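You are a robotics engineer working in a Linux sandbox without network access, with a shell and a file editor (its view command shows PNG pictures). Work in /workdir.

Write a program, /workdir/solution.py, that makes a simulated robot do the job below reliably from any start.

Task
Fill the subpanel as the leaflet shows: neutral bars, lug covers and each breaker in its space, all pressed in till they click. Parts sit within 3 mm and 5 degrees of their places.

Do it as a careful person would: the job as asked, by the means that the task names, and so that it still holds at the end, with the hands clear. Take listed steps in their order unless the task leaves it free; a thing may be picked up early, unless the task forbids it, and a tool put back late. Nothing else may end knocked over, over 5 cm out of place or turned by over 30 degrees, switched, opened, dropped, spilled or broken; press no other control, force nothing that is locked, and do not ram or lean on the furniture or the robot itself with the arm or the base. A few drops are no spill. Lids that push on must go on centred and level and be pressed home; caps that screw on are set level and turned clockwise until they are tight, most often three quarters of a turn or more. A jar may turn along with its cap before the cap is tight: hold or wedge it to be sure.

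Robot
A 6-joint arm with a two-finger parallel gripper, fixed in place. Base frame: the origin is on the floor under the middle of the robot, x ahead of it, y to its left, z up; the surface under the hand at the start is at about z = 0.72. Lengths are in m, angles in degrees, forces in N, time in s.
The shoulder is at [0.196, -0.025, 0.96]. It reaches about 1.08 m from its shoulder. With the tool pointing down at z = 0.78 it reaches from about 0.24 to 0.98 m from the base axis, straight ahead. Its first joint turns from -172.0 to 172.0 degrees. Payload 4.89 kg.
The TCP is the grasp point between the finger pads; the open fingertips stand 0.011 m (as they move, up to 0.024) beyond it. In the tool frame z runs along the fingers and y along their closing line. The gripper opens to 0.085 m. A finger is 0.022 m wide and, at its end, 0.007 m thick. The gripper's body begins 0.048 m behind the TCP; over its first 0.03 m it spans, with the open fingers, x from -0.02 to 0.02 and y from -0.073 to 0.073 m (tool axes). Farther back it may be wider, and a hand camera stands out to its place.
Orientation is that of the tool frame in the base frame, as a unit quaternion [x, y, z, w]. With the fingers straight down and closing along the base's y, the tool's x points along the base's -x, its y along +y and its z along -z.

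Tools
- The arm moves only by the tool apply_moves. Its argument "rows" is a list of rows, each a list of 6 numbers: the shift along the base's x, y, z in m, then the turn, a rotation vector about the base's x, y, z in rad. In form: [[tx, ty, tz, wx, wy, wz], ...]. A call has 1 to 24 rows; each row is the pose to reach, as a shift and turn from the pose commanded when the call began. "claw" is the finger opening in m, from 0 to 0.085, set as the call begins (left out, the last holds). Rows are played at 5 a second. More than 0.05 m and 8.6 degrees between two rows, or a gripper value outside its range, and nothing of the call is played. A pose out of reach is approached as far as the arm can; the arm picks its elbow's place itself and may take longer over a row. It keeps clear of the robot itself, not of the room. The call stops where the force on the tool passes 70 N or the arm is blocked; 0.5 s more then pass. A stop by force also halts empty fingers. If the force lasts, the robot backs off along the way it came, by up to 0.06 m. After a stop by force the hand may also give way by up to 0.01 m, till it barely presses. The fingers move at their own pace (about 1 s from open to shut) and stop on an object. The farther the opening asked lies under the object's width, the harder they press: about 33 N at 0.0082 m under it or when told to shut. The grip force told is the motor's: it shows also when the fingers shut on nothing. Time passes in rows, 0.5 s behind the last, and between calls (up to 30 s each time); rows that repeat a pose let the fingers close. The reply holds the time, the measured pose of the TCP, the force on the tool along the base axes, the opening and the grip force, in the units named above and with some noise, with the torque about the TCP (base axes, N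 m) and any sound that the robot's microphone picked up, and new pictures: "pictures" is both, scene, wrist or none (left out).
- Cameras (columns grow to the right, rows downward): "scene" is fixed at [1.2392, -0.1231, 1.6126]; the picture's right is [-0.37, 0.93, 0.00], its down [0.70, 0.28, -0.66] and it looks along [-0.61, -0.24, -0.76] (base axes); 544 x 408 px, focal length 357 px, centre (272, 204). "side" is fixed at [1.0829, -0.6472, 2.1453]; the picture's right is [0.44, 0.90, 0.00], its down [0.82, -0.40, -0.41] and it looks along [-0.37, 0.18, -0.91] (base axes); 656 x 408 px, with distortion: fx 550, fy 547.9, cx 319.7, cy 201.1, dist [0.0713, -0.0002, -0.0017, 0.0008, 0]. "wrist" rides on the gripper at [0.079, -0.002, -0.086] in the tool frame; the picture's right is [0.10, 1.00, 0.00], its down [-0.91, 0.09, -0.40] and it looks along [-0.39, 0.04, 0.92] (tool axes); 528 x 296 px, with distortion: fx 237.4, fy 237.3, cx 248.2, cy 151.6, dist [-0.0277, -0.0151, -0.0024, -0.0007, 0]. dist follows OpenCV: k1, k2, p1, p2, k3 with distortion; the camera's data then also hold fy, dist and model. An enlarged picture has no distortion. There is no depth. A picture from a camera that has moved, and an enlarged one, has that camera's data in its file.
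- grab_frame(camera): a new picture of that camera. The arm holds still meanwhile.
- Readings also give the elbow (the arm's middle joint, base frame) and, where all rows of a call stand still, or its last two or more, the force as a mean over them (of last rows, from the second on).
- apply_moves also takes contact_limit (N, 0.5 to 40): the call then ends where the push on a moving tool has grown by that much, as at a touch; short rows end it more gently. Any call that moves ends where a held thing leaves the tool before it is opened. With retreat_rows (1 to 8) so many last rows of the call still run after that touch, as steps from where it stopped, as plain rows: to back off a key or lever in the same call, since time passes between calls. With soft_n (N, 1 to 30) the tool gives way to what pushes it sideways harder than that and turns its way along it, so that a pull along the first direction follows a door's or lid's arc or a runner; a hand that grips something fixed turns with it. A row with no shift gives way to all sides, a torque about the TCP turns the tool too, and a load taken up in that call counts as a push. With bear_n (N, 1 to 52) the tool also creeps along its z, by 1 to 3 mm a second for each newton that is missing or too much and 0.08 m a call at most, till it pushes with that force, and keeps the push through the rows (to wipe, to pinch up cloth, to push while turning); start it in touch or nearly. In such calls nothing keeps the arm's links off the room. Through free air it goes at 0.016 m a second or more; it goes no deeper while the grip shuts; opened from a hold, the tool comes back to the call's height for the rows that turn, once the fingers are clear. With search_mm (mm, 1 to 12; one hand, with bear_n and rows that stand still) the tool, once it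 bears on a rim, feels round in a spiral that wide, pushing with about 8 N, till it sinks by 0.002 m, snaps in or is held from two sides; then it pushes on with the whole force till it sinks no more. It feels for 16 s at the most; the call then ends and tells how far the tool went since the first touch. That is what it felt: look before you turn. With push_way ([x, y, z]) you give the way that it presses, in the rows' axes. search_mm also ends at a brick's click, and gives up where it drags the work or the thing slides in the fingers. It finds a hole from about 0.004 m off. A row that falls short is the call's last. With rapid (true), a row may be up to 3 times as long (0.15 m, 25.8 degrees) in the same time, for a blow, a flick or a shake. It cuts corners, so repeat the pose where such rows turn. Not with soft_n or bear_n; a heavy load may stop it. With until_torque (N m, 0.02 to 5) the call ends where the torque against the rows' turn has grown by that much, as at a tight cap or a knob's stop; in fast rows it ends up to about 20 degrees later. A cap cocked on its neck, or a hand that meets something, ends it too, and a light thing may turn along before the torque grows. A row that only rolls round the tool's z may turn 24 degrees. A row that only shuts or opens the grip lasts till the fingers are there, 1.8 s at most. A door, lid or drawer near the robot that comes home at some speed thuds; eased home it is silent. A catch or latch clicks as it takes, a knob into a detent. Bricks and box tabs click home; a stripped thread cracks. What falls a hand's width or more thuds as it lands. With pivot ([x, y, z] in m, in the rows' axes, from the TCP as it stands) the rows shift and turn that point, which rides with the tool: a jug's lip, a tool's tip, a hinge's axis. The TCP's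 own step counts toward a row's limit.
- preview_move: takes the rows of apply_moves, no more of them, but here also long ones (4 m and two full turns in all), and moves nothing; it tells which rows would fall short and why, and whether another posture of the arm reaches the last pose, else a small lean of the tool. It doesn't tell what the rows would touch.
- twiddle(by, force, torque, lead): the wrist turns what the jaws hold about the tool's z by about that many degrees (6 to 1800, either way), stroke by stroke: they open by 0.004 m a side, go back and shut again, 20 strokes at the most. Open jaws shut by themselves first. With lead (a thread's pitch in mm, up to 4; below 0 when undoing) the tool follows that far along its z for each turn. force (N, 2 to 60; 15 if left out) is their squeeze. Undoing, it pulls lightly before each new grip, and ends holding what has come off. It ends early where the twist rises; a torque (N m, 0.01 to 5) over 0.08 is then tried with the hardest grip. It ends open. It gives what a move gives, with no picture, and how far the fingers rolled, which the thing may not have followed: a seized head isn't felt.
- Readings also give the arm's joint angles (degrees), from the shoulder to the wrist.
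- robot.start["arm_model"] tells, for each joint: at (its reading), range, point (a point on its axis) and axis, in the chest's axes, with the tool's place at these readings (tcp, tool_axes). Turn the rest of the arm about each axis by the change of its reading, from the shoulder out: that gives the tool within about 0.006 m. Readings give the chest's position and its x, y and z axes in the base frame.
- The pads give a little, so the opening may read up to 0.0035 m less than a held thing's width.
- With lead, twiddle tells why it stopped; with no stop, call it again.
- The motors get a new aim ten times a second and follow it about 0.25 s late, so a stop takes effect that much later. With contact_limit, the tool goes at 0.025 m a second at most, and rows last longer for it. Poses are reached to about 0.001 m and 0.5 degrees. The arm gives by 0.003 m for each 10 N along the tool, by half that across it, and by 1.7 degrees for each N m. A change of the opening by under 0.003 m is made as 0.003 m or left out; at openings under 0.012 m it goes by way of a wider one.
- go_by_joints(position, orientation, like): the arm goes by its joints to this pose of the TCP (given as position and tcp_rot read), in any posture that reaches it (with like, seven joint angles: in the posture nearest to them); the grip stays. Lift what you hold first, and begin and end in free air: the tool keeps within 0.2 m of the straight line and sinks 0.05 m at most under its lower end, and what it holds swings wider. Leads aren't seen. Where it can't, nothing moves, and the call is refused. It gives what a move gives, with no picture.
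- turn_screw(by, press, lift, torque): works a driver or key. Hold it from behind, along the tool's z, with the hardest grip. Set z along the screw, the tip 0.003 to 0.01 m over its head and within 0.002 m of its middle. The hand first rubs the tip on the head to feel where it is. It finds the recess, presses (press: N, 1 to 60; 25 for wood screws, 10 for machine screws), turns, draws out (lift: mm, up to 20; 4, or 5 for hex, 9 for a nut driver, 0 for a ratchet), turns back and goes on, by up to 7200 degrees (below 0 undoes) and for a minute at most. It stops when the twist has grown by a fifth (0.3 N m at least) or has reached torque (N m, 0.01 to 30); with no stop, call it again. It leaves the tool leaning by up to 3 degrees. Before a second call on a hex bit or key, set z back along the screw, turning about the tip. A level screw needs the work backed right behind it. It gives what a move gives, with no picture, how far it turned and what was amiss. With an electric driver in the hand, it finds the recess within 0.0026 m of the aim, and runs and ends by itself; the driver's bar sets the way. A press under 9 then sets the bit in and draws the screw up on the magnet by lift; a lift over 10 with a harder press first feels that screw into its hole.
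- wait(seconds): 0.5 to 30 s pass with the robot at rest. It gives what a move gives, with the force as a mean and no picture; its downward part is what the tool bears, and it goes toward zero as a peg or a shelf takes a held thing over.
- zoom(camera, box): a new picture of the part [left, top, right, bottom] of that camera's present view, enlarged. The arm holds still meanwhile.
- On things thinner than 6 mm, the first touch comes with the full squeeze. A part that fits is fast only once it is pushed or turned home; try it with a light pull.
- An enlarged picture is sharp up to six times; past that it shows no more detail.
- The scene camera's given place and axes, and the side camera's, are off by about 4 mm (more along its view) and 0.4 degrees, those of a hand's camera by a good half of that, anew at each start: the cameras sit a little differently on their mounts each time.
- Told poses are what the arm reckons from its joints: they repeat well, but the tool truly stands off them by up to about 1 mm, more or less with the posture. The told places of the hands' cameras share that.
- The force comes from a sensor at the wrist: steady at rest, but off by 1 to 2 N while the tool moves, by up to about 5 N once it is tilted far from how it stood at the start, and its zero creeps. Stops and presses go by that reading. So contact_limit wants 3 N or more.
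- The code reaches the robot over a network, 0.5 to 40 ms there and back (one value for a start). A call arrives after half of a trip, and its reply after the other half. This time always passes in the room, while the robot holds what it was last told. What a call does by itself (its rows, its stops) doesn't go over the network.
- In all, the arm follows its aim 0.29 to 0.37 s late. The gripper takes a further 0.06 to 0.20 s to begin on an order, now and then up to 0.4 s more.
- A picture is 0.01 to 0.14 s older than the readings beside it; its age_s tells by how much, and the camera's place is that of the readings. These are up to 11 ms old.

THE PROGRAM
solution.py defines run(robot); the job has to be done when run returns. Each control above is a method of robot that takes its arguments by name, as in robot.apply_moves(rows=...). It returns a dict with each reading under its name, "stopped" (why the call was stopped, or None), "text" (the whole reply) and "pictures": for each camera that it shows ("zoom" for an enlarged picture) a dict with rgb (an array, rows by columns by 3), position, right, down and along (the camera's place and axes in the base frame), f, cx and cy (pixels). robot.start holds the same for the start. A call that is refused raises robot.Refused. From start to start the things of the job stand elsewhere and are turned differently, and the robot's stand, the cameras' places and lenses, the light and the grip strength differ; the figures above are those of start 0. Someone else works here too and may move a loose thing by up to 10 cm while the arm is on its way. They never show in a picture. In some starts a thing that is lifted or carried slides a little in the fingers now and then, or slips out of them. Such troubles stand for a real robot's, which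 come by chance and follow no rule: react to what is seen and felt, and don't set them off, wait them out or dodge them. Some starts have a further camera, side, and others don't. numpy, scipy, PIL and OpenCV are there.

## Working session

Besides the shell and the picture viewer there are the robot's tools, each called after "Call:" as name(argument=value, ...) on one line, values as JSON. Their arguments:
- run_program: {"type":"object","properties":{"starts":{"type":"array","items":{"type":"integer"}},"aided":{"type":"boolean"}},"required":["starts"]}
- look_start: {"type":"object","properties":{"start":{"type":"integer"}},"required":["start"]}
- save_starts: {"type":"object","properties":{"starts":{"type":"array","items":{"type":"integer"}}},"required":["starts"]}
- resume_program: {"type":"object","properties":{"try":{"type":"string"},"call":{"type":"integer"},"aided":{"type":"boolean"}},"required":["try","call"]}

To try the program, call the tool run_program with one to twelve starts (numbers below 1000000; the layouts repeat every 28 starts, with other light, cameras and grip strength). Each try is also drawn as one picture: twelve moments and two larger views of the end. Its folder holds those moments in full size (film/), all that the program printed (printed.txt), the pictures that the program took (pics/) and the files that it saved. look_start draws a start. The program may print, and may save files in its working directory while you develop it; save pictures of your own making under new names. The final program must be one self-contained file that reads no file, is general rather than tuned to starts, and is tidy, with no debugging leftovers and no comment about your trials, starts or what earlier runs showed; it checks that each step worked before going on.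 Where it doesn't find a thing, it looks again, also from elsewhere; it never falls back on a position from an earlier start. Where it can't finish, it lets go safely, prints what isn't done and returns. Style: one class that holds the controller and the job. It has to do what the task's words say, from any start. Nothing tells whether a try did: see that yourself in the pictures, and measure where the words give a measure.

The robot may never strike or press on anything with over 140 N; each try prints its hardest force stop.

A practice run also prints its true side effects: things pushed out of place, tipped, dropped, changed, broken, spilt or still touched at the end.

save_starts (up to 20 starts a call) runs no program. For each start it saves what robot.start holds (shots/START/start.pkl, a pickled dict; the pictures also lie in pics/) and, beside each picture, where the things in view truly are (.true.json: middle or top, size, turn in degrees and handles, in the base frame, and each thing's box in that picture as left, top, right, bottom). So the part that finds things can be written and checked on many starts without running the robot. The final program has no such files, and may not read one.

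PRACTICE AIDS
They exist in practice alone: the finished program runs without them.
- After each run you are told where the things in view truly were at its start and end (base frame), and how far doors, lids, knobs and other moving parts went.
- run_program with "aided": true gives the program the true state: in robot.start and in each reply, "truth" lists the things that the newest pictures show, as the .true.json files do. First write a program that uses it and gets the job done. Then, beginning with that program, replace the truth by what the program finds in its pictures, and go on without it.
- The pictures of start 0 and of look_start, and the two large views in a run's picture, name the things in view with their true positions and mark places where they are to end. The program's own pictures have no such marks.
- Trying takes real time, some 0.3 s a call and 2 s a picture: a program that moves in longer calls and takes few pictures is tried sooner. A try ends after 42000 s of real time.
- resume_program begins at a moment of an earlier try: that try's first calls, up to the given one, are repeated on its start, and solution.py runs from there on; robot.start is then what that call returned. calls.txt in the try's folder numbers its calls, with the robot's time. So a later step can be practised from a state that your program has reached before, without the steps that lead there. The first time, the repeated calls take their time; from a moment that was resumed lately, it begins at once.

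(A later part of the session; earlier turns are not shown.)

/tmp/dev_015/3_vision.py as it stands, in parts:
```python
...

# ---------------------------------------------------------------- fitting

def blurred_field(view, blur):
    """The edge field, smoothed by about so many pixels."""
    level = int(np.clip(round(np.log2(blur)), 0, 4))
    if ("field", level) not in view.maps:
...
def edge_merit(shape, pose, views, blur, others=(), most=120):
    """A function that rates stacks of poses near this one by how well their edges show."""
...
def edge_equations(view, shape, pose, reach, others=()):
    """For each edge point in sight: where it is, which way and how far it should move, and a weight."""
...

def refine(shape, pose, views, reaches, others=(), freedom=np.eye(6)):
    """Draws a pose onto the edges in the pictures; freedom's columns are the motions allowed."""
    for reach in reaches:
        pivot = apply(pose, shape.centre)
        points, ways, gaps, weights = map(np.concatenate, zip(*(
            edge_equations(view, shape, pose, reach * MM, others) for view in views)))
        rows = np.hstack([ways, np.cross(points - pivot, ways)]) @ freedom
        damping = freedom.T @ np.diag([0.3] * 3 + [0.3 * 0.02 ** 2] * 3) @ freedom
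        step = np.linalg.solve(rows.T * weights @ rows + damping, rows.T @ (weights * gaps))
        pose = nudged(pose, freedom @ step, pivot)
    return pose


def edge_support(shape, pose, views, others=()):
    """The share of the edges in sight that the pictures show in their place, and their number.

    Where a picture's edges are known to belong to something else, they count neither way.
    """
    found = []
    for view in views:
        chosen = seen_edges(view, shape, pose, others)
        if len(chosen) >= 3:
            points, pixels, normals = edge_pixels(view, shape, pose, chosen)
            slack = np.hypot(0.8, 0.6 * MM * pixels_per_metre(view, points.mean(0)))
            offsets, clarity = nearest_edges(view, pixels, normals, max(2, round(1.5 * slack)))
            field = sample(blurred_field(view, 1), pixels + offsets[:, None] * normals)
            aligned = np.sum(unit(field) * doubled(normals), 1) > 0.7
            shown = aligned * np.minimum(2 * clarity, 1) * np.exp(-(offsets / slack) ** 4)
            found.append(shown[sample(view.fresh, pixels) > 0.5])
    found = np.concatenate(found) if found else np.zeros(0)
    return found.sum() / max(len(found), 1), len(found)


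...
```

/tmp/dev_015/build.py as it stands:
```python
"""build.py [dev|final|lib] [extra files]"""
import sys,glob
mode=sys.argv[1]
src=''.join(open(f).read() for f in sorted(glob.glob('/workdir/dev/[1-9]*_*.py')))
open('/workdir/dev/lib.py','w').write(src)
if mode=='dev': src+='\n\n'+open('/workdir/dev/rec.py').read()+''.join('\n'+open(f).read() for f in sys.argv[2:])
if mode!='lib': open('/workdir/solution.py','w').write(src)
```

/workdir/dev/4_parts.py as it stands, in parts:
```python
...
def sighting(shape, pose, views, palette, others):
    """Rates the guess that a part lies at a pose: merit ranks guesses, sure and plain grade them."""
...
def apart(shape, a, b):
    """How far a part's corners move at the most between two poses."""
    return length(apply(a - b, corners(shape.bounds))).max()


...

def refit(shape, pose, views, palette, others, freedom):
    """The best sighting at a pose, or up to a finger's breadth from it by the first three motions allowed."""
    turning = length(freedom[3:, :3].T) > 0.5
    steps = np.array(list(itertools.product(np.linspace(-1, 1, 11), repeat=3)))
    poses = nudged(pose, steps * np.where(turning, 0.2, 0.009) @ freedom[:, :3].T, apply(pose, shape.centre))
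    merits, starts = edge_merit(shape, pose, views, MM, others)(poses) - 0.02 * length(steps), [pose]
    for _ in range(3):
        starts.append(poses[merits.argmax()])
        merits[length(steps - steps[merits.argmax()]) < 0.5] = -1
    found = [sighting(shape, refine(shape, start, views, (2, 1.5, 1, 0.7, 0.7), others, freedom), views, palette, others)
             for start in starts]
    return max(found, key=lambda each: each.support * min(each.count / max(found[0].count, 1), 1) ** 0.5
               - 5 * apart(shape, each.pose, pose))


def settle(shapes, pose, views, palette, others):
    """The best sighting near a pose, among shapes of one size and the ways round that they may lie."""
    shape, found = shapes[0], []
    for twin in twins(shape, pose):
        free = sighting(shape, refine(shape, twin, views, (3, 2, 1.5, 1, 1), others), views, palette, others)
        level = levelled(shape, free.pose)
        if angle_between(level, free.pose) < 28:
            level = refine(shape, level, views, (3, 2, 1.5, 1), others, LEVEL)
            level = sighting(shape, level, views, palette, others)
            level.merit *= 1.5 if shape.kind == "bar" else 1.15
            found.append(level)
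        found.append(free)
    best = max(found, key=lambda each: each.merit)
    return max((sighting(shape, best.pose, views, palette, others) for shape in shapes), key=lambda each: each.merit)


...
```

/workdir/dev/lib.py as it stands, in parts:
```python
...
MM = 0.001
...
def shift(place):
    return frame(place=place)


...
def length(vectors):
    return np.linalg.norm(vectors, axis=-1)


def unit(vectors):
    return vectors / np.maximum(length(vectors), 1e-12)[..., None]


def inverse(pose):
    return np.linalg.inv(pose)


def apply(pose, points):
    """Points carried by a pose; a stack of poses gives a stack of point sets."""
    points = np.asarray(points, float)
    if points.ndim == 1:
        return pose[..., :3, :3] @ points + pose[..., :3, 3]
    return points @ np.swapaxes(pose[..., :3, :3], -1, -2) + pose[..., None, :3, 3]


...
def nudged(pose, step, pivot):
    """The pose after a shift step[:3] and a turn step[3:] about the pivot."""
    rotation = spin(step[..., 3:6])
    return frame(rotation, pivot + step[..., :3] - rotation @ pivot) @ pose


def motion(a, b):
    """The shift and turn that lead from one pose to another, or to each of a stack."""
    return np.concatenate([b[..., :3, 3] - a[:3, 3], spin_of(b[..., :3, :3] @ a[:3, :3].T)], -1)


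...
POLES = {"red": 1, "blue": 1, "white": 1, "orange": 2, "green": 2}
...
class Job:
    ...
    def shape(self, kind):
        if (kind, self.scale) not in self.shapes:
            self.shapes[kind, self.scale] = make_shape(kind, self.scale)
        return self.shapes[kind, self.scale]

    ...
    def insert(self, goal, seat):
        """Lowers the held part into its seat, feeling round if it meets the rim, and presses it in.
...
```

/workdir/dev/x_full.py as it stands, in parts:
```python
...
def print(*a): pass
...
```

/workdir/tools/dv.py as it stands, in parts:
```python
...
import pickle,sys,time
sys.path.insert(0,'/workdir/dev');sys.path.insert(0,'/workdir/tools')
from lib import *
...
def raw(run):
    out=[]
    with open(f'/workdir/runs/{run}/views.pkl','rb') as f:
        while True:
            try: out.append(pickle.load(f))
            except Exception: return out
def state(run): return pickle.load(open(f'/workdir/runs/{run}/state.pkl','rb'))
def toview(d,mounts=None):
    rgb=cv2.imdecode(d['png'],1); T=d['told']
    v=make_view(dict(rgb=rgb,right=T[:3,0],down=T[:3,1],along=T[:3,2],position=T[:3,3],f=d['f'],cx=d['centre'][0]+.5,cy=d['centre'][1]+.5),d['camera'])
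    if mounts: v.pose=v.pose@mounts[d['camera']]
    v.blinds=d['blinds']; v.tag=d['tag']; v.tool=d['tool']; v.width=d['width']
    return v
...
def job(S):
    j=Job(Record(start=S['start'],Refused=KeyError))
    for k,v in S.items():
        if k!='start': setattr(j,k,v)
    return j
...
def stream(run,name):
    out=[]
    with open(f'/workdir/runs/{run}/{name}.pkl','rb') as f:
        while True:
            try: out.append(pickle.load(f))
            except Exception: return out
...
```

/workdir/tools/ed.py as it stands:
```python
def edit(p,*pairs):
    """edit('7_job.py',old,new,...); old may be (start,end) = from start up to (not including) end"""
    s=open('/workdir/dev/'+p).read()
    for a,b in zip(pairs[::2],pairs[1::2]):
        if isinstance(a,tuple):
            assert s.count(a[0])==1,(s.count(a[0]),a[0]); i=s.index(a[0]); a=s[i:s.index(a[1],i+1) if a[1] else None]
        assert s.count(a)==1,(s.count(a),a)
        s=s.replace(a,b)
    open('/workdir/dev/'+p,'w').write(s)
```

```bash
cd /workdir && cat > /tmp/e.py <<'E'
import sys; sys.path.insert(0,'/workdir/tools')
from ed import edit
edit('3_vision.py',
('def refine(','def edge_support'),
'''def refine(shape, pose, views, reaches, others=(), freedom=np.eye(6), expected=None):
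    """Draws a pose onto the edges in the pictures; freedom's columns are the motions allowed.

    With an expected pose, their lengths tell how far from it the thing is likely to be.
    """
    middle = shift(shape.centre)
    for reach in reaches:
        pivot = apply(pose, shape.centre)
        points, ways, gaps, weights = map(np.concatenate, zip(*(
            edge_equations(view, shape, pose, reach * MM, others) for view in views)))
        rows = np.hstack([ways, np.cross(points - pivot, ways)]) @ freedom
        normal = rows.T * weights @ rows + freedom.T @ np.diag([0.3] * 3 + [0.3 * 0.02 ** 2] * 3) @ freedom
        right = rows.T @ (weights * gaps)
        if expected is not None:
            normal += EDGE_DOUBT ** 2 * np.eye(len(right))
            right += EDGE_DOUBT ** 2 * np.linalg.pinv(freedom) @ motion(pose @ middle, expected @ middle)
        pose = nudged(pose, freedom @ np.linalg.solve(normal, right), pivot)
    return pose


''',
'''# ---------------------------------------------------------------- fitting
''','''# ---------------------------------------------------------------- fitting

EDGE_DOUBT = 1.5 * MM

''')
edit('4_parts.py',
('def refit(','def settle'),
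'''def refit(shape, pose, views, palette, others, freedom):
    """The best sighting at a pose, or up to a finger's breadth from it by the first three motions allowed.

    The lengths of freedom's columns tell how far the part is likely to have moved.
    """
    ways = unit(freedom.T[:3]) * np.repeat([0.009, 0.2], 3)
    steps = np.array(list(itertools.product(np.linspace(-1, 1, 11), repeat=3)))
    poses = nudged(pose, steps @ ways, apply(pose, shape.centre))
    merits, starts = edge_merit(shape, pose, views, MM, others)(poses) - 0.02 * length(steps), [pose]
    for _ in range(3):
        starts.append(poses[merits.argmax()])
        merits[length(steps - steps[merits.argmax()]) < 0.5] = -1
    fits = (refine(shape, start, views, (2, 1.5, 1, 0.7, 0.7), others, freedom, pose) for start in starts)
    found = [sighting(shape, fit, views, palette, others) for fit in fits]
    return max(found, key=lambda each: each.support * min(each.count / max(found[0].count, 1), 1) ** 0.5
               - 8 * apart(shape, each.pose, pose))


''')
E
python3 /tmp/e.py; python3 dev/build.py lib; cat > tools/t_fit.py <<'E'
import sys; sys.path.insert(0,'/workdir/tools')
from dv import *
import collections,re
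def test(sig,runs):
    O=collections.defaultdict(list)
    for run in runs:
        R=raw(run); j=job(state(run)); j.shapes={}; prev=None
        for f in stream(run,'fits'):
            if not f['views']: continue
            d=R[f['views'][0]]
            if d['tag']!='measure_grip': prev=None; continue
            if f['support']<.45 or not d.get('truth'): prev=None; continue
            sh=j.shape(f['kind']); T=d['tool']; P=f['pose'] if prev is None else T@prev
            if sig is None: F=f['found']; sup=f['support']
            else: r=refit(sh,P,[toview(d,j.mounts)],j.palette,f['others'],np.kron(np.eye(2),T[:3,:3])[:,[0,2,4,1,5]]*sig); F=r.pose; sup=r.support
            prev=inverse(T)@F; tr=d['truth']; tr=tr['things'] if isinstance(tr,dict) else tr
            c=apply(F,sh.centre+(.8*MM*Z if f['kind']!='cover' else 0))
            e=min(((np.array(t['centre'])-c)@T[:3,:3]*1000 for t in tr if 'centre' in t),key=length)
            if length(e)<15: O[f['kind'] if f['kind'] not in POLES else 'brk'].append(np.r_[e,sup])
    print(sig if sig is None else (sig*1000).round(),*['%s n%d mean%s sd%s max%.1f sup%.2f|'%(k,len(v),np.mean(v,0)[[0,2]].round(1),np.std(v,0)[:3].round(1),length(np.array(v)[:,:3]).max(),np.array(v)[:,3].min()) for k,v in O.items()])
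for sig in (None,[1,2.5,50,1,15],[.7,2,25,.7,10],[.5,1.5,15,.5,8],[1.5,4,50,1,15]): test(None if sig is None else np.array(sig)*MM,sys.argv[1:])
E
time python3 tools/t_fit.py 017_start2 017_start6
```

```text
None bar n26 mean[-0.3 -1.1] sd[2.5 0.7 1.9] max10.3 sup0.62| cover n17 mean[ 0.7 -1. ] sd[0.8 0.6 0.8] max3.2 sup0.85| brk n92 mean[ 0.2 -0.1] sd[0.9 0.6 1. ] max3.4 sup0.62|
[ 1.  2. 50.  1. 15.] bar n26 mean[ 0.  -1.4] sd[1.  0.6 2.8] max13.0 sup0.62| cover n17 mean[ 0.2 -0.4] sd[0.5 0.5 0.7] max2.0 sup0.85| brk n92 mean[ 0.2 -0.1] sd[0.8 0.6 1. ] max3.2 sup0.64|
[ 1.  2. 25.  1. 10.] bar n26 mean[ 0.2 -0.5] sd[0.9 0.6 1. ] max2.7 sup0.54| cover n17 mean[ 0.1 -0.3] sd[0.5 0.5 0.8] max2.0 sup0.83| brk n92 mean[ 0.3 -0.1] sd[0.8 0.6 1. ] max3.2 sup0.50|
[ 0.  2. 15.  0.  8.] bar n26 mean[ 0.2 -0.5] sd[0.9 0.6 1. ] max2.8 sup0.55| cover n17 mean[ 0.1 -0.2] sd[0.5 0.5 0.8] max1.9 sup0.76| brk n92 mean[ 0.3 -0.1] sd[0.8 0.6 1. ] max3.1 sup0.42|
[ 2.  4. 50.  1. 15.] bar n26 mean[ 0.1 -1.5] sd[1.  0.6 2.9] max13.3 sup0.62| cover n17 mean[ 0.3 -0.6] sd[0.5 0.5 0.7] max2.1 sup0.85| brk n92 mean[ 0.2 -0.1] sd[0.8 0.6 1. ] max3.1 sup0.63|
real	0m34.081s
user	0m33.199s
sys	0m1.180s
```

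```bash
cd /workdir && wc -l dev/*.py tools/*.py
```

```text
   112 dev/1_geom.py
   144 dev/2_shapes.py
   288 dev/3_vision.py
   325 dev/4_parts.py
   154 dev/5_arm.py
   106 dev/6_grips.py
   296 dev/7_job.py
   316 dev/8_job.py
   290 dev/9_job.py
    50 dev/base0.py
     7 dev/build.py
  2031 dev/lib.py
    27 dev/rec.py
    14 dev/x_drag.py
    64 dev/x_full.py
    31 dev/x_leaf.py
    18 dev/x_probe.py
     9 dev/x_state.py
    25 dev/x_survey.py
    39 tools/cs.py
    76 tools/dv.py
     9 tools/ed.py
    16 tools/embed.py
    26 tools/geo.py
    24 tools/gt.py
    14 tools/lay.py
    26 tools/lg.py
    32 tools/lines.py
    14 tools/lv.py
    37 tools/m_panel.py
    30 tools/m_parts.py
    77 tools/meas.py
    42 tools/mock.py
    17 tools/mont.py
    14 tools/slips.py
    17 tools/t_det.py
    23 tools/t_elbow.py
    21 tools/t_fit.py
    14 tools/t_hits.py
    22 tools/t_miss.py
    12 tools/t_paint.py
    16 tools/t_plan.py
     8 tools/truth.py
  4933 total
```

```bash
cd /workdir && cat dev/1_geom.py dev/2_shapes.py
```

```text
"""Fills the subpanel as its leaflet shows.

The panel and the parts are found by fitting box models to the edges and colours of several
pictures. A part that does not stand upright is turned up by setting it down and gripping it anew.
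Each part is measured in the hand, lowered into its seat and pressed until it clicks.

Poses are 4 x 4 matrices in the base frame, in metres. The tables of measures are in millimetres.
"""
import contextlib
import itertools
import re
from types import SimpleNamespace as Record

import cv2
import numpy as np
from scipy.spatial.transform import Rotation

MM = 0.001
X, Y, Z = np.eye(3)


# ---------------------------------------------------------------- geometry

def frame(rotation=np.eye(3), place=np.zeros(3)):
    """One pose, or a stack of poses, from rotations and places."""
    rotation, place = np.asarray(rotation, float), np.asarray(place, float)
    pose = np.zeros(np.broadcast_shapes(rotation.shape[:-2], place.shape[:-1]) + (4, 4))
    pose[..., :3, :3], pose[..., :3, 3], pose[..., 3, 3] = rotation, place, 1
    return pose


def shift(place):
    return frame(place=place)


def spin(vector):
    """Rotation matrices from rotation vectors."""
    return Rotation.from_rotvec(vector).as_matrix()


def turn(axis, degrees):
    return spin(np.multiply.outer(np.radians(degrees), axis))


def spin_of(rotation):
    return Rotation.from_matrix(rotation).as_rotvec()


def angle_between(a, b):
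    """The angle in degrees between the orientations of two poses."""
    trace = np.sum(a[..., :3, :3] * b[..., :3, :3], axis=(-1, -2))
    return np.degrees(np.arccos(np.clip((trace - 1) / 2, -1, 1)))


def length(vectors):
    return np.linalg.norm(vectors, axis=-1)


def unit(vectors):
    return vectors / np.maximum(length(vectors), 1e-12)[..., None]


def inverse(pose):
    return np.linalg.inv(pose)


def apply(pose, points):
    """Points carried by a pose; a stack of poses gives a stack of point sets."""
    points = np.asarray(points, float)
    if points.ndim == 1:
        return pose[..., :3, :3] @ points + pose[..., :3, 3]
    return points @ np.swapaxes(pose[..., :3, :3], -1, -2) + pose[..., None, :3, 3]


def swing(a, b):
    """The least rotation that takes the direction a to the direction b."""
    axis = np.cross(a, b)
    return spin(unit(axis) * np.arctan2(length(axis), a @ b))


def nudged(pose, step, pivot):
    """The pose after a shift step[:3] and a turn step[3:] about the pivot."""
    rotation = spin(step[..., 3:6])
    return frame(rotation, pivot + step[..., :3] - rotation @ pivot) @ pose


def motion(a, b):
    """The shift and turn that lead from one pose to another, or to each of a stack."""
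    return np.concatenate([b[..., :3, 3] - a[:3, 3], spin_of(b[..., :3, :3] @ a[:3, :3].T)], -1)


def corners(box):
    """The eight corners of a box given as rows of (low, high)."""
    return np.array(list(itertools.product(*box)))


def inside(points, boxes):
    points = points[:, None]
    return ((points > boxes[:, :, 0]) & (points < boxes[:, :, 1])).all(2).any(1)


def hidden(points, eye, boxes, skin=0.4 * MM):
    """Which of the points have one of the boxes between them and the eye."""
    boxes = boxes[(np.diff(boxes)[..., 0] > 2 * skin).all(1)]
    ray = eye - points
    ray = 1 / np.where(abs(ray) < 1e-9, 1e-9, ray)
    enter, leave = 0.0, 1.0
    for axis in range(3):
        a = (boxes[:, axis, 0] + skin - points[:, axis, None]) * ray[:, axis, None]
        b = (boxes[:, axis, 1] - skin - points[:, axis, None]) * ray[:, axis, None]
        enter, leave = np.maximum(enter, np.minimum(a, b)), np.minimum(leave, np.maximum(a, b))
    return (enter < leave).any(1)


# ---------------------------------------------------------------- shapes
# The panel's frame lies on the board under its middle: x along the row of spaces, y to the leaflet.

PITCH, SPACES = 25.4, 14
PAN_TOP, BOARD_THICKNESS = 22.0, 15.0
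BOARD_HEIGHT = 0.735  # roughly, in metres: a first guess for the cameras
LUGS = ((-140, 88, 39), (-65, 88, 39))
HOLDERS = ((-90, -92, 44), (90, -92, 44))
ENTRIES = {"bar": 5.6, "cover": 18.8, "breaker": 12.0}  # how far over its seat a part meets its guides
POLES = {"red": 1, "blue": 1, "white": 1, "orange": 2, "green": 2}


def block(x, y, half_x, half_y, low, high, colour=None):
    return ((x - half_x, x + half_x), (y - half_y, y + half_y), (low, high)), colour


def panel_design():
    blocks = [block(0, 0, 210.4, 128.2, 0, 4, "steel"), block(0, 0, 183.3, 44, 4, PAN_TOP, "black"),
              block(0, -51, 183.3, 7, 4, PAN_TOP, "black"),
              block(105, 89.1, 65.2, 23.2, 4, 4.2, "white"),
              block(0, -51.15, 178.1, 6.25, PAN_TOP, PAN_TOP + 0.15, "white")]
    for side in (-1, 1):
        blocks += [block(side * 209.1, 0, 1.3, 128.2, 4, 68.6, "steel"),
                   block(0, side * 126.9, 210.4, 1.3, 4, 68.6, "steel"),
                   block(side * 180.65, 0, 2.65, 44, PAN_TOP, 32.2, "black"),
                   block(0, side * 41.35, 183.3, 2.65, PAN_TOP, 32.2, "black")]
        for x, y, z in HOLDERS:
            blocks += [block(x + side * 52.3, y, 2.2, 10.7, z, 49.6, "black"),
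                       block(x, y + side * 8.45, 54.5, 2.25, z, 49.6, "black")]
    blocks += [block(x, y, 54.5, 10.7, 4, z, "black") for x, y, z in HOLDERS]
    blocks += [block(x, y, 17.6, 17.6, 4, 38.8, "black") for x, y, _ in LUGS]
    blocks += [block(x, y, 10.1, 10.1, 38.8, 55.3, "steel") for x, y, _ in LUGS]
    blocks += [block((k - 6.5) * PITCH, 23.1, 1.4, 9.8, PAN_TOP, 34, "brass") for k in range(SPACES)]
    return blocks, [((x, y, 57.8), Z, 4.25, "black") for x, y, _ in LUGS]


def board_design():
    """The board under the panel, with its corner brackets and the cleats beside the parts' slots."""
    blocks = [block(0, 0, 450, 170, -BOARD_THICKNESS, 0)]
    slots = [(283, 0, 28.5), (355.5, 0, 15.5), (414.5, 0, 15.5)] + [(x, -112, 15.5) for x in (271, 330, 389.5)]
    for side, edge in itertools.product((-1, 1), repeat=2):
        blocks += [block(side * 217, edge * 111, 6, 30, 0, 13), block(side * 193, edge * 135, 30, 6, 0, 13)]
        blocks += [block(side * x + edge * half, y, 2, 20, 0, 5.5) for x, y, half in slots]
        blocks += [block(side * x, 105 + edge * 9, 5, 2, 0, 5.5) for x in (265, 345)]
    return np.array([box for box, _ in blocks], float)


def leaflet_design():
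    """The sheet, from the middle of its lower edge, and the frames that are printed on it."""
    frames = [block(x, y, 50.25, 65.75, 0, 0.15, "white") for x in np.arange(-1.5, 2) * 100.5 for y in (70.5, 202)]
    return [block(0, 148.5, 210, 148.5, -5, 0, "white")] + frames, []


def breaker_design(colour):
    poles, case = POLES[colour], "white" if colour == "white" else "black"
    half = poles * PITCH / 2 - 0.3
    blocks = [block(0, 0, half, 38, 0, 41.6, case), block(0, 0, half, 22, 41.6, 57.3, case),
              block(0, -4, half - 5.9, 3.6, 57.3, 67, "black" if colour == "white" else colour),
              block(0, 0, half, 22, 57.3, 57.5, colour)]
    dots = [(((k - (poles - 1) / 2) * PITCH, -30, 43.4), Z, 3.6, "brass") for k in range(poles)]
    if colour == "white":
        dots.append(((0, 12.5, 58.2), Z, 3.3, "yellow"))
    return blocks, dots


def bar_design():
    along = 10.5 * np.arange(-4, 5)
    holes = [((x, side * 6.05, 11), side * Y, 2.1, "black") for x in along for side in (-1, 1)]
    return [block(0, 0, 50, 6, 0, 18, "steel")], holes + [((x, 0, 19.6), Z, 2.7, "brass") for x in along]


def cover_design():
    walls = [block(side * 12, 0, 1.5, 13.5, 0, 19, "yellow") for side in (-1, 1)]
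    walls += [block(0, side * 12, 13.5, 1.5, 0, 19, "yellow") for side in (-1, 1)]
    return walls + [block(0, 0, 13.5, 13.5, 19, 23, "yellow")], []


def spaced(low, high, step):
    count = max(1, round((high - low) / step))
    return low + (np.arange(count) + 0.5) * (high - low) / count


def creases(boxes, step):
    """Points and directions along the edges of a body made of boxes; a thin box is a print on it."""
    points, ways = [], []
    solids = boxes[(np.diff(boxes)[..., 0] > 1).all(1)]
    for box, axis in itertools.product(boxes, range(3)):
        thin = box[2, 1] - box[2, 0] < 1
        if thin and axis == 2:
            continue
        spans = [box[0], box[1], box[2, 1:] if thin else box[2]]
        spans[axis] = spaced(*box[axis], step)
        line = np.array(list(itertools.product(*spans)))
        a, b = np.delete(np.eye(3), axis, 0) * 0.5
        filled = sum(inside(line + i * a + j * b, solids).astype(int) for i in (-1, 1) for j in (-1, 1))
        line = line[filled == 2 if thin else filled % 2 == 1]
        points.append(line)
        ways.append(np.tile(np.eye(3)[axis], (len(line), 1)))
    return np.vstack(points), np.vstack(ways)


def faces(boxes, colours, step):
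    """Points on the outer faces of a body made of boxes, with their normals and colours."""
    points, normals, paints = [], [], []
    for (box, colour), axis, side in itertools.product(zip(boxes, colours), range(3), (0, 1)):
        if box[2, 1] - box[2, 0] < 1 and (axis, side) != (2, 1):
            continue
        spans = [spaced(*span, step) for span in box]
        spans[axis] = box[axis, side:side + 1]
        normal = np.eye(3)[axis] * (2 * side - 1)
        grid = np.array(list(itertools.product(*spans)))
        grid = grid[~inside(grid + 0.1 * normal, boxes)]
        points += list(grid)
        normals += [normal] * len(grid)
        paints += [colour] * len(grid)
    return np.array(points), np.array(normals), np.array(paints)


def make_shape(kind, scale):
    """The model of a thing: its boxes, points on its edges and coloured points on its faces."""
    designs = {"panel": panel_design, "leaflet": leaflet_design, "bar": bar_design, "cover": cover_design}
    blocks, dots = designs[kind]() if kind in designs else breaker_design(kind)
    step = {"panel": 6.0, "leaflet": 12.0, "bar": 2.5, "cover": 2.0}.get(kind, 3.0)
    boxes = np.array([box for box, _ in blocks], float)
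    edges, ways = creases(boxes, step)
    if kind == "cover" or kind in POLES:
        top = boxes[-1:] if kind == "cover" else boxes[1:2]
        seam, along = creases(top, step)
        keep = (seam[:, 2] == top[0, 2, 0]) & ((along[:, 1] == 1) | (kind == "cover"))
        edges, ways = np.vstack([edges, seam[keep]]), np.vstack([ways, along[keep]])
    skin, normals, paints = faces(boxes, [colour for _, colour in blocks], 2 * step)
    for centre, normal, radius, colour in dots:
        spokes = turn(normal, np.arange(0, 360, 60)) @ X
        edges, ways = np.vstack([edges, centre + radius * spokes]), np.vstack([ways, np.cross(normal, spokes)])
        bare = length(skin - centre) > radius + 1.2
        skin, normals = np.vstack([skin[bare], centre]), np.vstack([normals[bare], normal])
        paints = np.append(paints[bare], colour)
    size = scale * MM
    bounds = size * np.stack([boxes[:, :, 0].min(0), boxes[:, :, 1].max(0)], 1)
    return Record(kind=kind, size=size, boxes=boxes * size, bounds=bounds, centre=bounds.mean(1), step=step * size,
                  edges=edges * size, ways=ways, skin=skin * size, normals=normals, paints=paints,
                  main_paints=sorted({blocks[0][1], blocks[-1][1]}))
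```

```bash
cd /workdir && cat dev/3_vision.py
```

```text
# ---------------------------------------------------------------- pictures

def make_view(picture, camera=None):
    """A picture without distortion, with its camera's pose and the maps that the fitting uses."""
    rgb = np.asarray(picture["rgb"], np.float32)
    axes = np.array([picture["right"], picture["down"], picture["along"]]).T
    return Record(rgb=rgb, log=np.log(cv2.GaussianBlur(rgb, (0, 0), 0.7) + 25),
                  pose=frame(spin(spin_of(axes)), picture["position"]), camera=camera, f=picture["f"],
                  centre=np.array([picture["cx"], picture["cy"]]) - 0.5,
                  extent=np.array(rgb.shape[1::-1]), blinds=[], maps={}, fresh=np.ones(rgb.shape[:2], np.float32))


def project(view, points):
    local = (points - view.pose[:3, 3]) @ view.pose[:3, :3]
    return view.centre + view.f * local[..., :2] / np.maximum(local[..., 2:], 0.01)


def in_picture(view, pixels, border=3):
    return ((pixels > border) & (pixels < view.extent - 1 - border)).all(-1)


def pixels_per_metre(view, point):
    return view.f / max((point - view.pose[:3, 3]) @ view.pose[:3, 2], 0.05)


def sample(image, pixels):
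    grid = np.asarray(pixels, np.float32).reshape(-1, pixels.shape[-2], 2)
    values = cv2.remap(image, grid, None, cv2.INTER_LINEAR, borderMode=cv2.BORDER_REPLICATE)
    return values.reshape(pixels.shape[:-1] + image.shape[2:])


def plane_grid(pose, xs, ys, height=0.0):
    """The points of a grid on a plane of the pose, by rows of y."""
    x, y = np.meshgrid(xs, ys)
    return apply(pose, np.stack([x, y, np.full_like(x, height)], -1))


def in_sight(view, points, others=(), border=3):
    """Which points lie in the picture, with neither the hand nor another body in front of them."""
    seen, eye = in_picture(view, project(view, points), border), view.pose[:3, 3]
    if not seen.any():
        return seen
    middle = points[seen].mean(0)
    reach, ray = length(points[seen] - middle).max(), eye - middle
    for pose, boxes in itertools.chain(view.blinds, others):
        offsets = apply(pose, boxes.mean(2)) - middle
        along = np.clip(offsets @ ray / (ray @ ray), 0, 1)
        near = length(offsets - along[:, None] * ray) < reach + length(np.diff(boxes)[..., 0]) / 2
        if near.any():
            back = inverse(pose)
            seen[seen] = ~hidden(apply(back, points[seen]), apply(back, eye), boxes[near])
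    return seen


def seen_edges(view, shape, pose, others=()):
    eye = apply(inverse(pose), view.pose[:3, 3])
    seen = in_sight(view, apply(pose, shape.edges), others)
    seen &= abs(np.sum(unit(eye - shape.edges) * shape.ways, 1)) < 0.96
    seen[seen] = ~hidden(shape.edges[seen], eye, shape.boxes, 0.15 * MM)
    return np.flatnonzero(seen)


def seen_skin(view, shape, pose, others=()):
    eye = apply(inverse(pose), view.pose[:3, 3])
    seen = np.sum(unit(eye - shape.skin) * shape.normals, 1) > 0.25
    seen[seen] = in_sight(view, apply(pose, shape.skin[seen]), others)
    seen[seen] = ~hidden(shape.skin[seen], eye, shape.boxes, 0.15 * MM)
    return np.flatnonzero(seen)


def edge_pixels(view, shape, pose, chosen):
    """The chosen edge points in the base frame and in the picture, and the edges' normals there."""
    points = apply(pose, shape.edges[chosen])
    pixels = project(view, points)
    along = unit(project(view, points + MM * shape.ways[chosen] @ pose[:3, :3].T) - pixels)
    return points, pixels, along[:, ::-1] * [1, -1]


def nearest_edges(view, pixels, normals, reach):
    """How far along each normal the likeliest edge lies, in pixels, and how clear it is (0 to 1)."""
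    steps = np.arange(-reach - 1.5, reach + 1.6, 0.5)
    line = pixels[:, None] + steps[:, None] * normals[:, None]
    aside = (normals[:, ::-1] * [1.5, -1.5])[:, None]
    profile = (sample(view.log, line - aside) + sample(view.log, line) + sample(view.log, line + aside)) / 3
    slope = length(profile[:, 2:] - profile[:, :-2])
    before, at, after, steps = slope[:, :-2], slope[:, 1:-1], slope[:, 2:], steps[2:-2]
    merit = ((at >= before) & (at > after)) * np.sqrt(np.minimum(at, 0.2)) * np.exp(-(steps / reach) ** 2)
    best = np.arange(len(pixels)), merit.argmax(1)
    bend = np.minimum(before[best] - 2 * at[best] + after[best], -1e-6)
    offsets = steps[best[1]] + np.clip(0.25 * (before[best] - after[best]) / bend, -0.5, 0.5)
    return offsets, (merit[best] > 0) * np.clip((at[best] - 0.02) / 0.08, 0, 1)


def strike_edges(mask, view, thing, others):
    """Clears a mask of the picture along the edges of a thing."""
    chosen = seen_edges(view, thing.shape, thing.pose, others)
    points, stretch = thing.shape.edges[chosen], 0.6 * thing.shape.step * thing.shape.ways[chosen]
    strokes = project(view, apply(thing.pose, np.stack([points - stretch, points + stretch], 1)))
    width = 3 + 1.5 * MM * min(pixels_per_metre(view, thing.pose[:3, 3]), view.f / 0.15)
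    cv2.polylines(mask, list(np.rint(strokes).astype(np.int32)), False, 0, int(width))


def edge_field(image):
    """The edges of a picture as vectors at twice their normals' angle; a clear edge has length 1."""
    sharp = image - cv2.GaussianBlur(image, (0, 0), 3)
    gx, gy = (cv2.Sobel(sharp, cv2.CV_32F, *order) / 8 for order in ((1, 0), (0, 1)))
    xx, yy, xy = (cv2.transform(product, np.ones((1, 3))) for product in (gx * gx, gy * gy, gx * gy))
    power = xx + yy
    return np.dstack([xx - yy, 2 * xy]) / (cv2.dilate(power, np.ones((5, 5))) + 0.03 ** 2)[..., None]


def doubled(normals):
    return np.stack([normals[..., 0] ** 2 - normals[..., 1] ** 2, 2 * normals[..., 0] * normals[..., 1]], -1)


def splat(spots, values, half, blur):
    """A square stencil that holds the values at the spots, which are given in cells from its middle."""
    bins = [np.arange(-half, half + 2) - 0.5] * 2
    stencil = np.histogram2d(spots[:, 1], spots[:, 0], bins, weights=values)[0]
    return cv2.GaussianBlur(stencil.astype(np.float32), (0, 0), blur)


def find_panel(view, shape, near, reach):
    """The best match of the panel's shades and edges around a point of the board: merit and pose."""
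    cell, half = 4 * MM, 70
    xs, ys = (np.arange(-reach - half * cell, reach + half * cell, cell) + at for at in near[:2])
    middle, eye = near + PAN_TOP * shape.size * Z, view.pose[:3, 3]
    height, level = near[2], middle[2]
    pixels = project(view, plane_grid(np.eye(4), xs, ys, level))
    flat = sample(cv2.GaussianBlur(view.log, (0, 0), 0.35 * cell * pixels_per_metre(view, middle)), pixels)
    grey, field = flat[..., 2].copy(), edge_field(flat) * in_picture(view, pixels)[..., None]
    usable = in_picture(view, pixels[half:-half, half:-half], 20)
    shades = np.select([shape.paints == "white", shape.paints == "steel"], [1.0, 0.6], 0.0)
    best = (-1.0, None)
    for yaws in (np.arange(0, 360, 3.0), np.arange(-3, 3.1, 0.5)):
        if best[1] is not None:
            middle, yaws = best[1][:3, 3], yaws + np.degrees(spin_of(best[1][:3, :3])[2])
        ray = eye - middle

        def cast(points):
            return (points[:, :2] - np.outer(points[:, 2], ray[:2] / ray[2])) / cell

        for rotation in turn(Z, yaws):
            pose, far = frame(rotation, (height - level) * Z), ray @ rotation
            facing = np.maximum(shape.normals @ unit(far), 0) * ~hidden(shape.skin, far, shape.boxes)
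            weight, shade = (splat(cast(apply(pose, shape.skin)), w, half, 1.2) for w in (facing, facing * shades))
            match = cv2.matchTemplate(grey, shade / np.maximum(weight, 1e-6), cv2.TM_CCOEFF_NORMED,
                                      mask=(weight > 0.04).astype(np.float32))
            seen = ~hidden(shape.edges, far, shape.boxes)
            ways = -doubled(unit(cast(shape.ways[seen] @ rotation.T))) / seen.sum()
            lines = np.dstack([splat(cast(apply(pose, shape.edges[seen])), w, half, 0.8) for w in ways.T])
            match = np.clip(np.nan_to_num(match), 0, 1) * cv2.matchTemplate(field, lines, cv2.TM_CCORR) * usable
            row, column = np.unravel_index(match.argmax(), match.shape)
            if match[row, column] > best[0]:
                best = match[row, column], frame(rotation, [xs[column + half], ys[row + half], height])
    return best


# ---------------------------------------------------------------- fitting

EDGE_DOUBT = 1.5 * MM


def blurred_field(view, blur):
    """The edge field, smoothed by about so many pixels."""
    level = int(np.clip(round(np.log2(blur)), 0, 4))
    if ("field", level) not in view.maps:
        if "field" not in view.maps:
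            view.maps["field"] = edge_field(view.log)
        sigma = 2.0 ** level
        view.maps["field", level] = cv2.GaussianBlur(view.maps["field"], (0, 0), sigma) * np.float32(1.4 * sigma)
    return view.maps["field", level]


def climb(merit, pose, pivot, spread, rounds, count=160):
    """Searches the poses around one for the highest merit, by drawing ever closer round the best."""
    random = np.random.default_rng(0)
    mean, cover = np.zeros(6), np.diag(np.square(spread) + 1e-12) if np.ndim(spread) == 1 else spread
    best = mean
    for _ in range(rounds):
        steps = mean + random.standard_normal((count, 6)) @ np.linalg.cholesky(cover).T
        steps[:2] = best, mean
        elite = steps[np.argsort(-merit(nudged(pose, steps, pivot)))[:count // 10]]
        cover = 0.25 * cover + 0.75 * (elite - mean).T @ (elite - mean) / len(elite)
        best, mean = elite[0], elite.mean(0)
    return nudged(pose, best, pivot)


def edge_merit(shape, pose, views, blur, others=(), most=120):
    """A function that rates stacks of poses near this one by how well their edges show."""
    terms = []
    for view in views:
        chosen = seen_edges(view, shape, pose, others)
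        if len(chosen) > 5:
            stride = 1 + len(chosen) // most
            points, _, normals = edge_pixels(view, shape, pose, chosen[::stride])
            field = blurred_field(view, blur * pixels_per_metre(view, points.mean(0)))
            terms.append((view, field, shape.edges[chosen[::stride]], doubled(normals), stride))
    total = max(1, sum(len(term[2]) * term[4] for term in terms))

    def merit(poses):
        rating = np.zeros(len(poses))
        for view, field, points, ways, weight in terms:
            match = np.sum(sample(field, project(view, apply(poses, points))) * ways, -1)
            rating += weight * np.minimum(match, 1).sum(-1)
        return rating / total
    return merit


def edge_equations(view, shape, pose, reach, others=()):
    """For each edge point in sight: where it is, which way and how far it should move, and a weight."""
    chosen = seen_edges(view, shape, pose, others)
    if len(chosen) < 3:
        return np.zeros((0, 3)), np.zeros((0, 3)), np.zeros(0), np.zeros(0)
    points, pixels, normals = edge_pixels(view, shape, pose, chosen)
    density = view.f / ((points - view.pose[:3, 3]) @ view.pose[:3, 2])
    span = max(2, round(reach * np.median(density)))
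    offsets, clarity = nearest_edges(view, pixels, normals, span)
    ways = np.column_stack([normals, -np.sum(normals * (pixels - view.centre), 1) / view.f]) @ view.pose[:3, :3].T
    weights = clarity / (1 + (offsets / (0.3 * span)) ** 2) / (1 + (1.5 / MM / density) ** 2)
    return points, ways, offsets / density, weights


def refine(shape, pose, views, reaches, others=(), freedom=np.eye(6), expected=None):
    """Draws a pose onto the edges in the pictures; freedom's columns are the motions allowed.

    With an expected pose, their lengths tell how far from it the thing is likely to be.
    """
    middle = shift(shape.centre)
    for reach in reaches:
        pivot = apply(pose, shape.centre)
        points, ways, gaps, weights = map(np.concatenate, zip(*(
            edge_equations(view, shape, pose, reach * MM, others) for view in views)))
        rows = np.hstack([ways, np.cross(points - pivot, ways)]) @ freedom
        normal = rows.T * weights @ rows + freedom.T @ np.diag([0.3] * 3 + [0.3 * 0.02 ** 2] * 3) @ freedom
        right = rows.T @ (weights * gaps)
        if expected is not None:
            normal += EDGE_DOUBT ** 2 * np.eye(len(right))
            right += EDGE_DOUBT ** 2 * np.linalg.pinv(freedom) @ motion(pose @ middle, expected @ middle)
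        pose = nudged(pose, freedom @ np.linalg.solve(normal, right), pivot)
    return pose


def edge_support(shape, pose, views, others=()):
    """The share of the edges in sight that the pictures show in their place, and their number.

    Where a picture's edges are known to belong to something else, they count neither way.
    """
    found = []
    for view in views:
        chosen = seen_edges(view, shape, pose, others)
        if len(chosen) >= 3:
            points, pixels, normals = edge_pixels(view, shape, pose, chosen)
            slack = np.hypot(0.8, 0.6 * MM * pixels_per_metre(view, points.mean(0)))
            offsets, clarity = nearest_edges(view, pixels, normals, max(2, round(1.5 * slack)))
            field = sample(blurred_field(view, 1), pixels + offsets[:, None] * normals)
            aligned = np.sum(unit(field) * doubled(normals), 1) > 0.7
            shown = aligned * np.minimum(2 * clarity, 1) * np.exp(-(offsets / slack) ** 4)
            found.append(shown[sample(view.fresh, pixels) > 0.5])
    found = np.concatenate(found) if found else np.zeros(0)
    return found.sum() / max(len(found), 1), len(found)


def adjust(pose, scale, views, reaches, mount, height=None):
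    """Fits the panel's pose and scale, and the camera's error on its mount, to pictures of the panel.

    height is the panel's height where that is known by touch.
    """
    doubt = np.array([0.02, 0.02, 0.02 if height is None else 1e-6, 0.1, 0.05] + [0.0015] * 3 + [0.0025] * 3)
    for reach in reaches:
        shape, normal, right = make_shape("panel", scale), np.diag((2 * MM / doubt) ** 2), np.zeros(11)
        right[2] = 0 if height is None else normal[2, 2] * (height - pose[2, 3])
        right[5:] = -normal[5:, 5:] @ np.r_[mount[:3, 3], spin_of(mount[:3, :3])]
        for view in views:
            points, ways, gaps, weights = edge_equations(view, shape, pose, reach * MM)
            arms, axes = points - pose[:3, 3], view.pose[:3, :3]
            rows = np.column_stack([ways, np.cross(arms, ways)[:, 2], np.sum(arms * ways, 1),
                                    -ways @ axes, -np.cross(points - view.pose[:3, 3], ways) @ axes])
            normal, right = normal + rows.T * weights @ rows, right + rows.T @ (weights * gaps)
        step = np.linalg.solve(normal, right)
        pose, scale = nudged(pose, np.r_[step[:3], 0, 0, step[3]], pose[:3, 3]), scale * (1 + step[4])
        change = frame(spin(step[8:]), step[5:8])
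        mount = mount @ change
        for view in views:
            view.pose = view.pose @ change
    return pose, scale, mount
```

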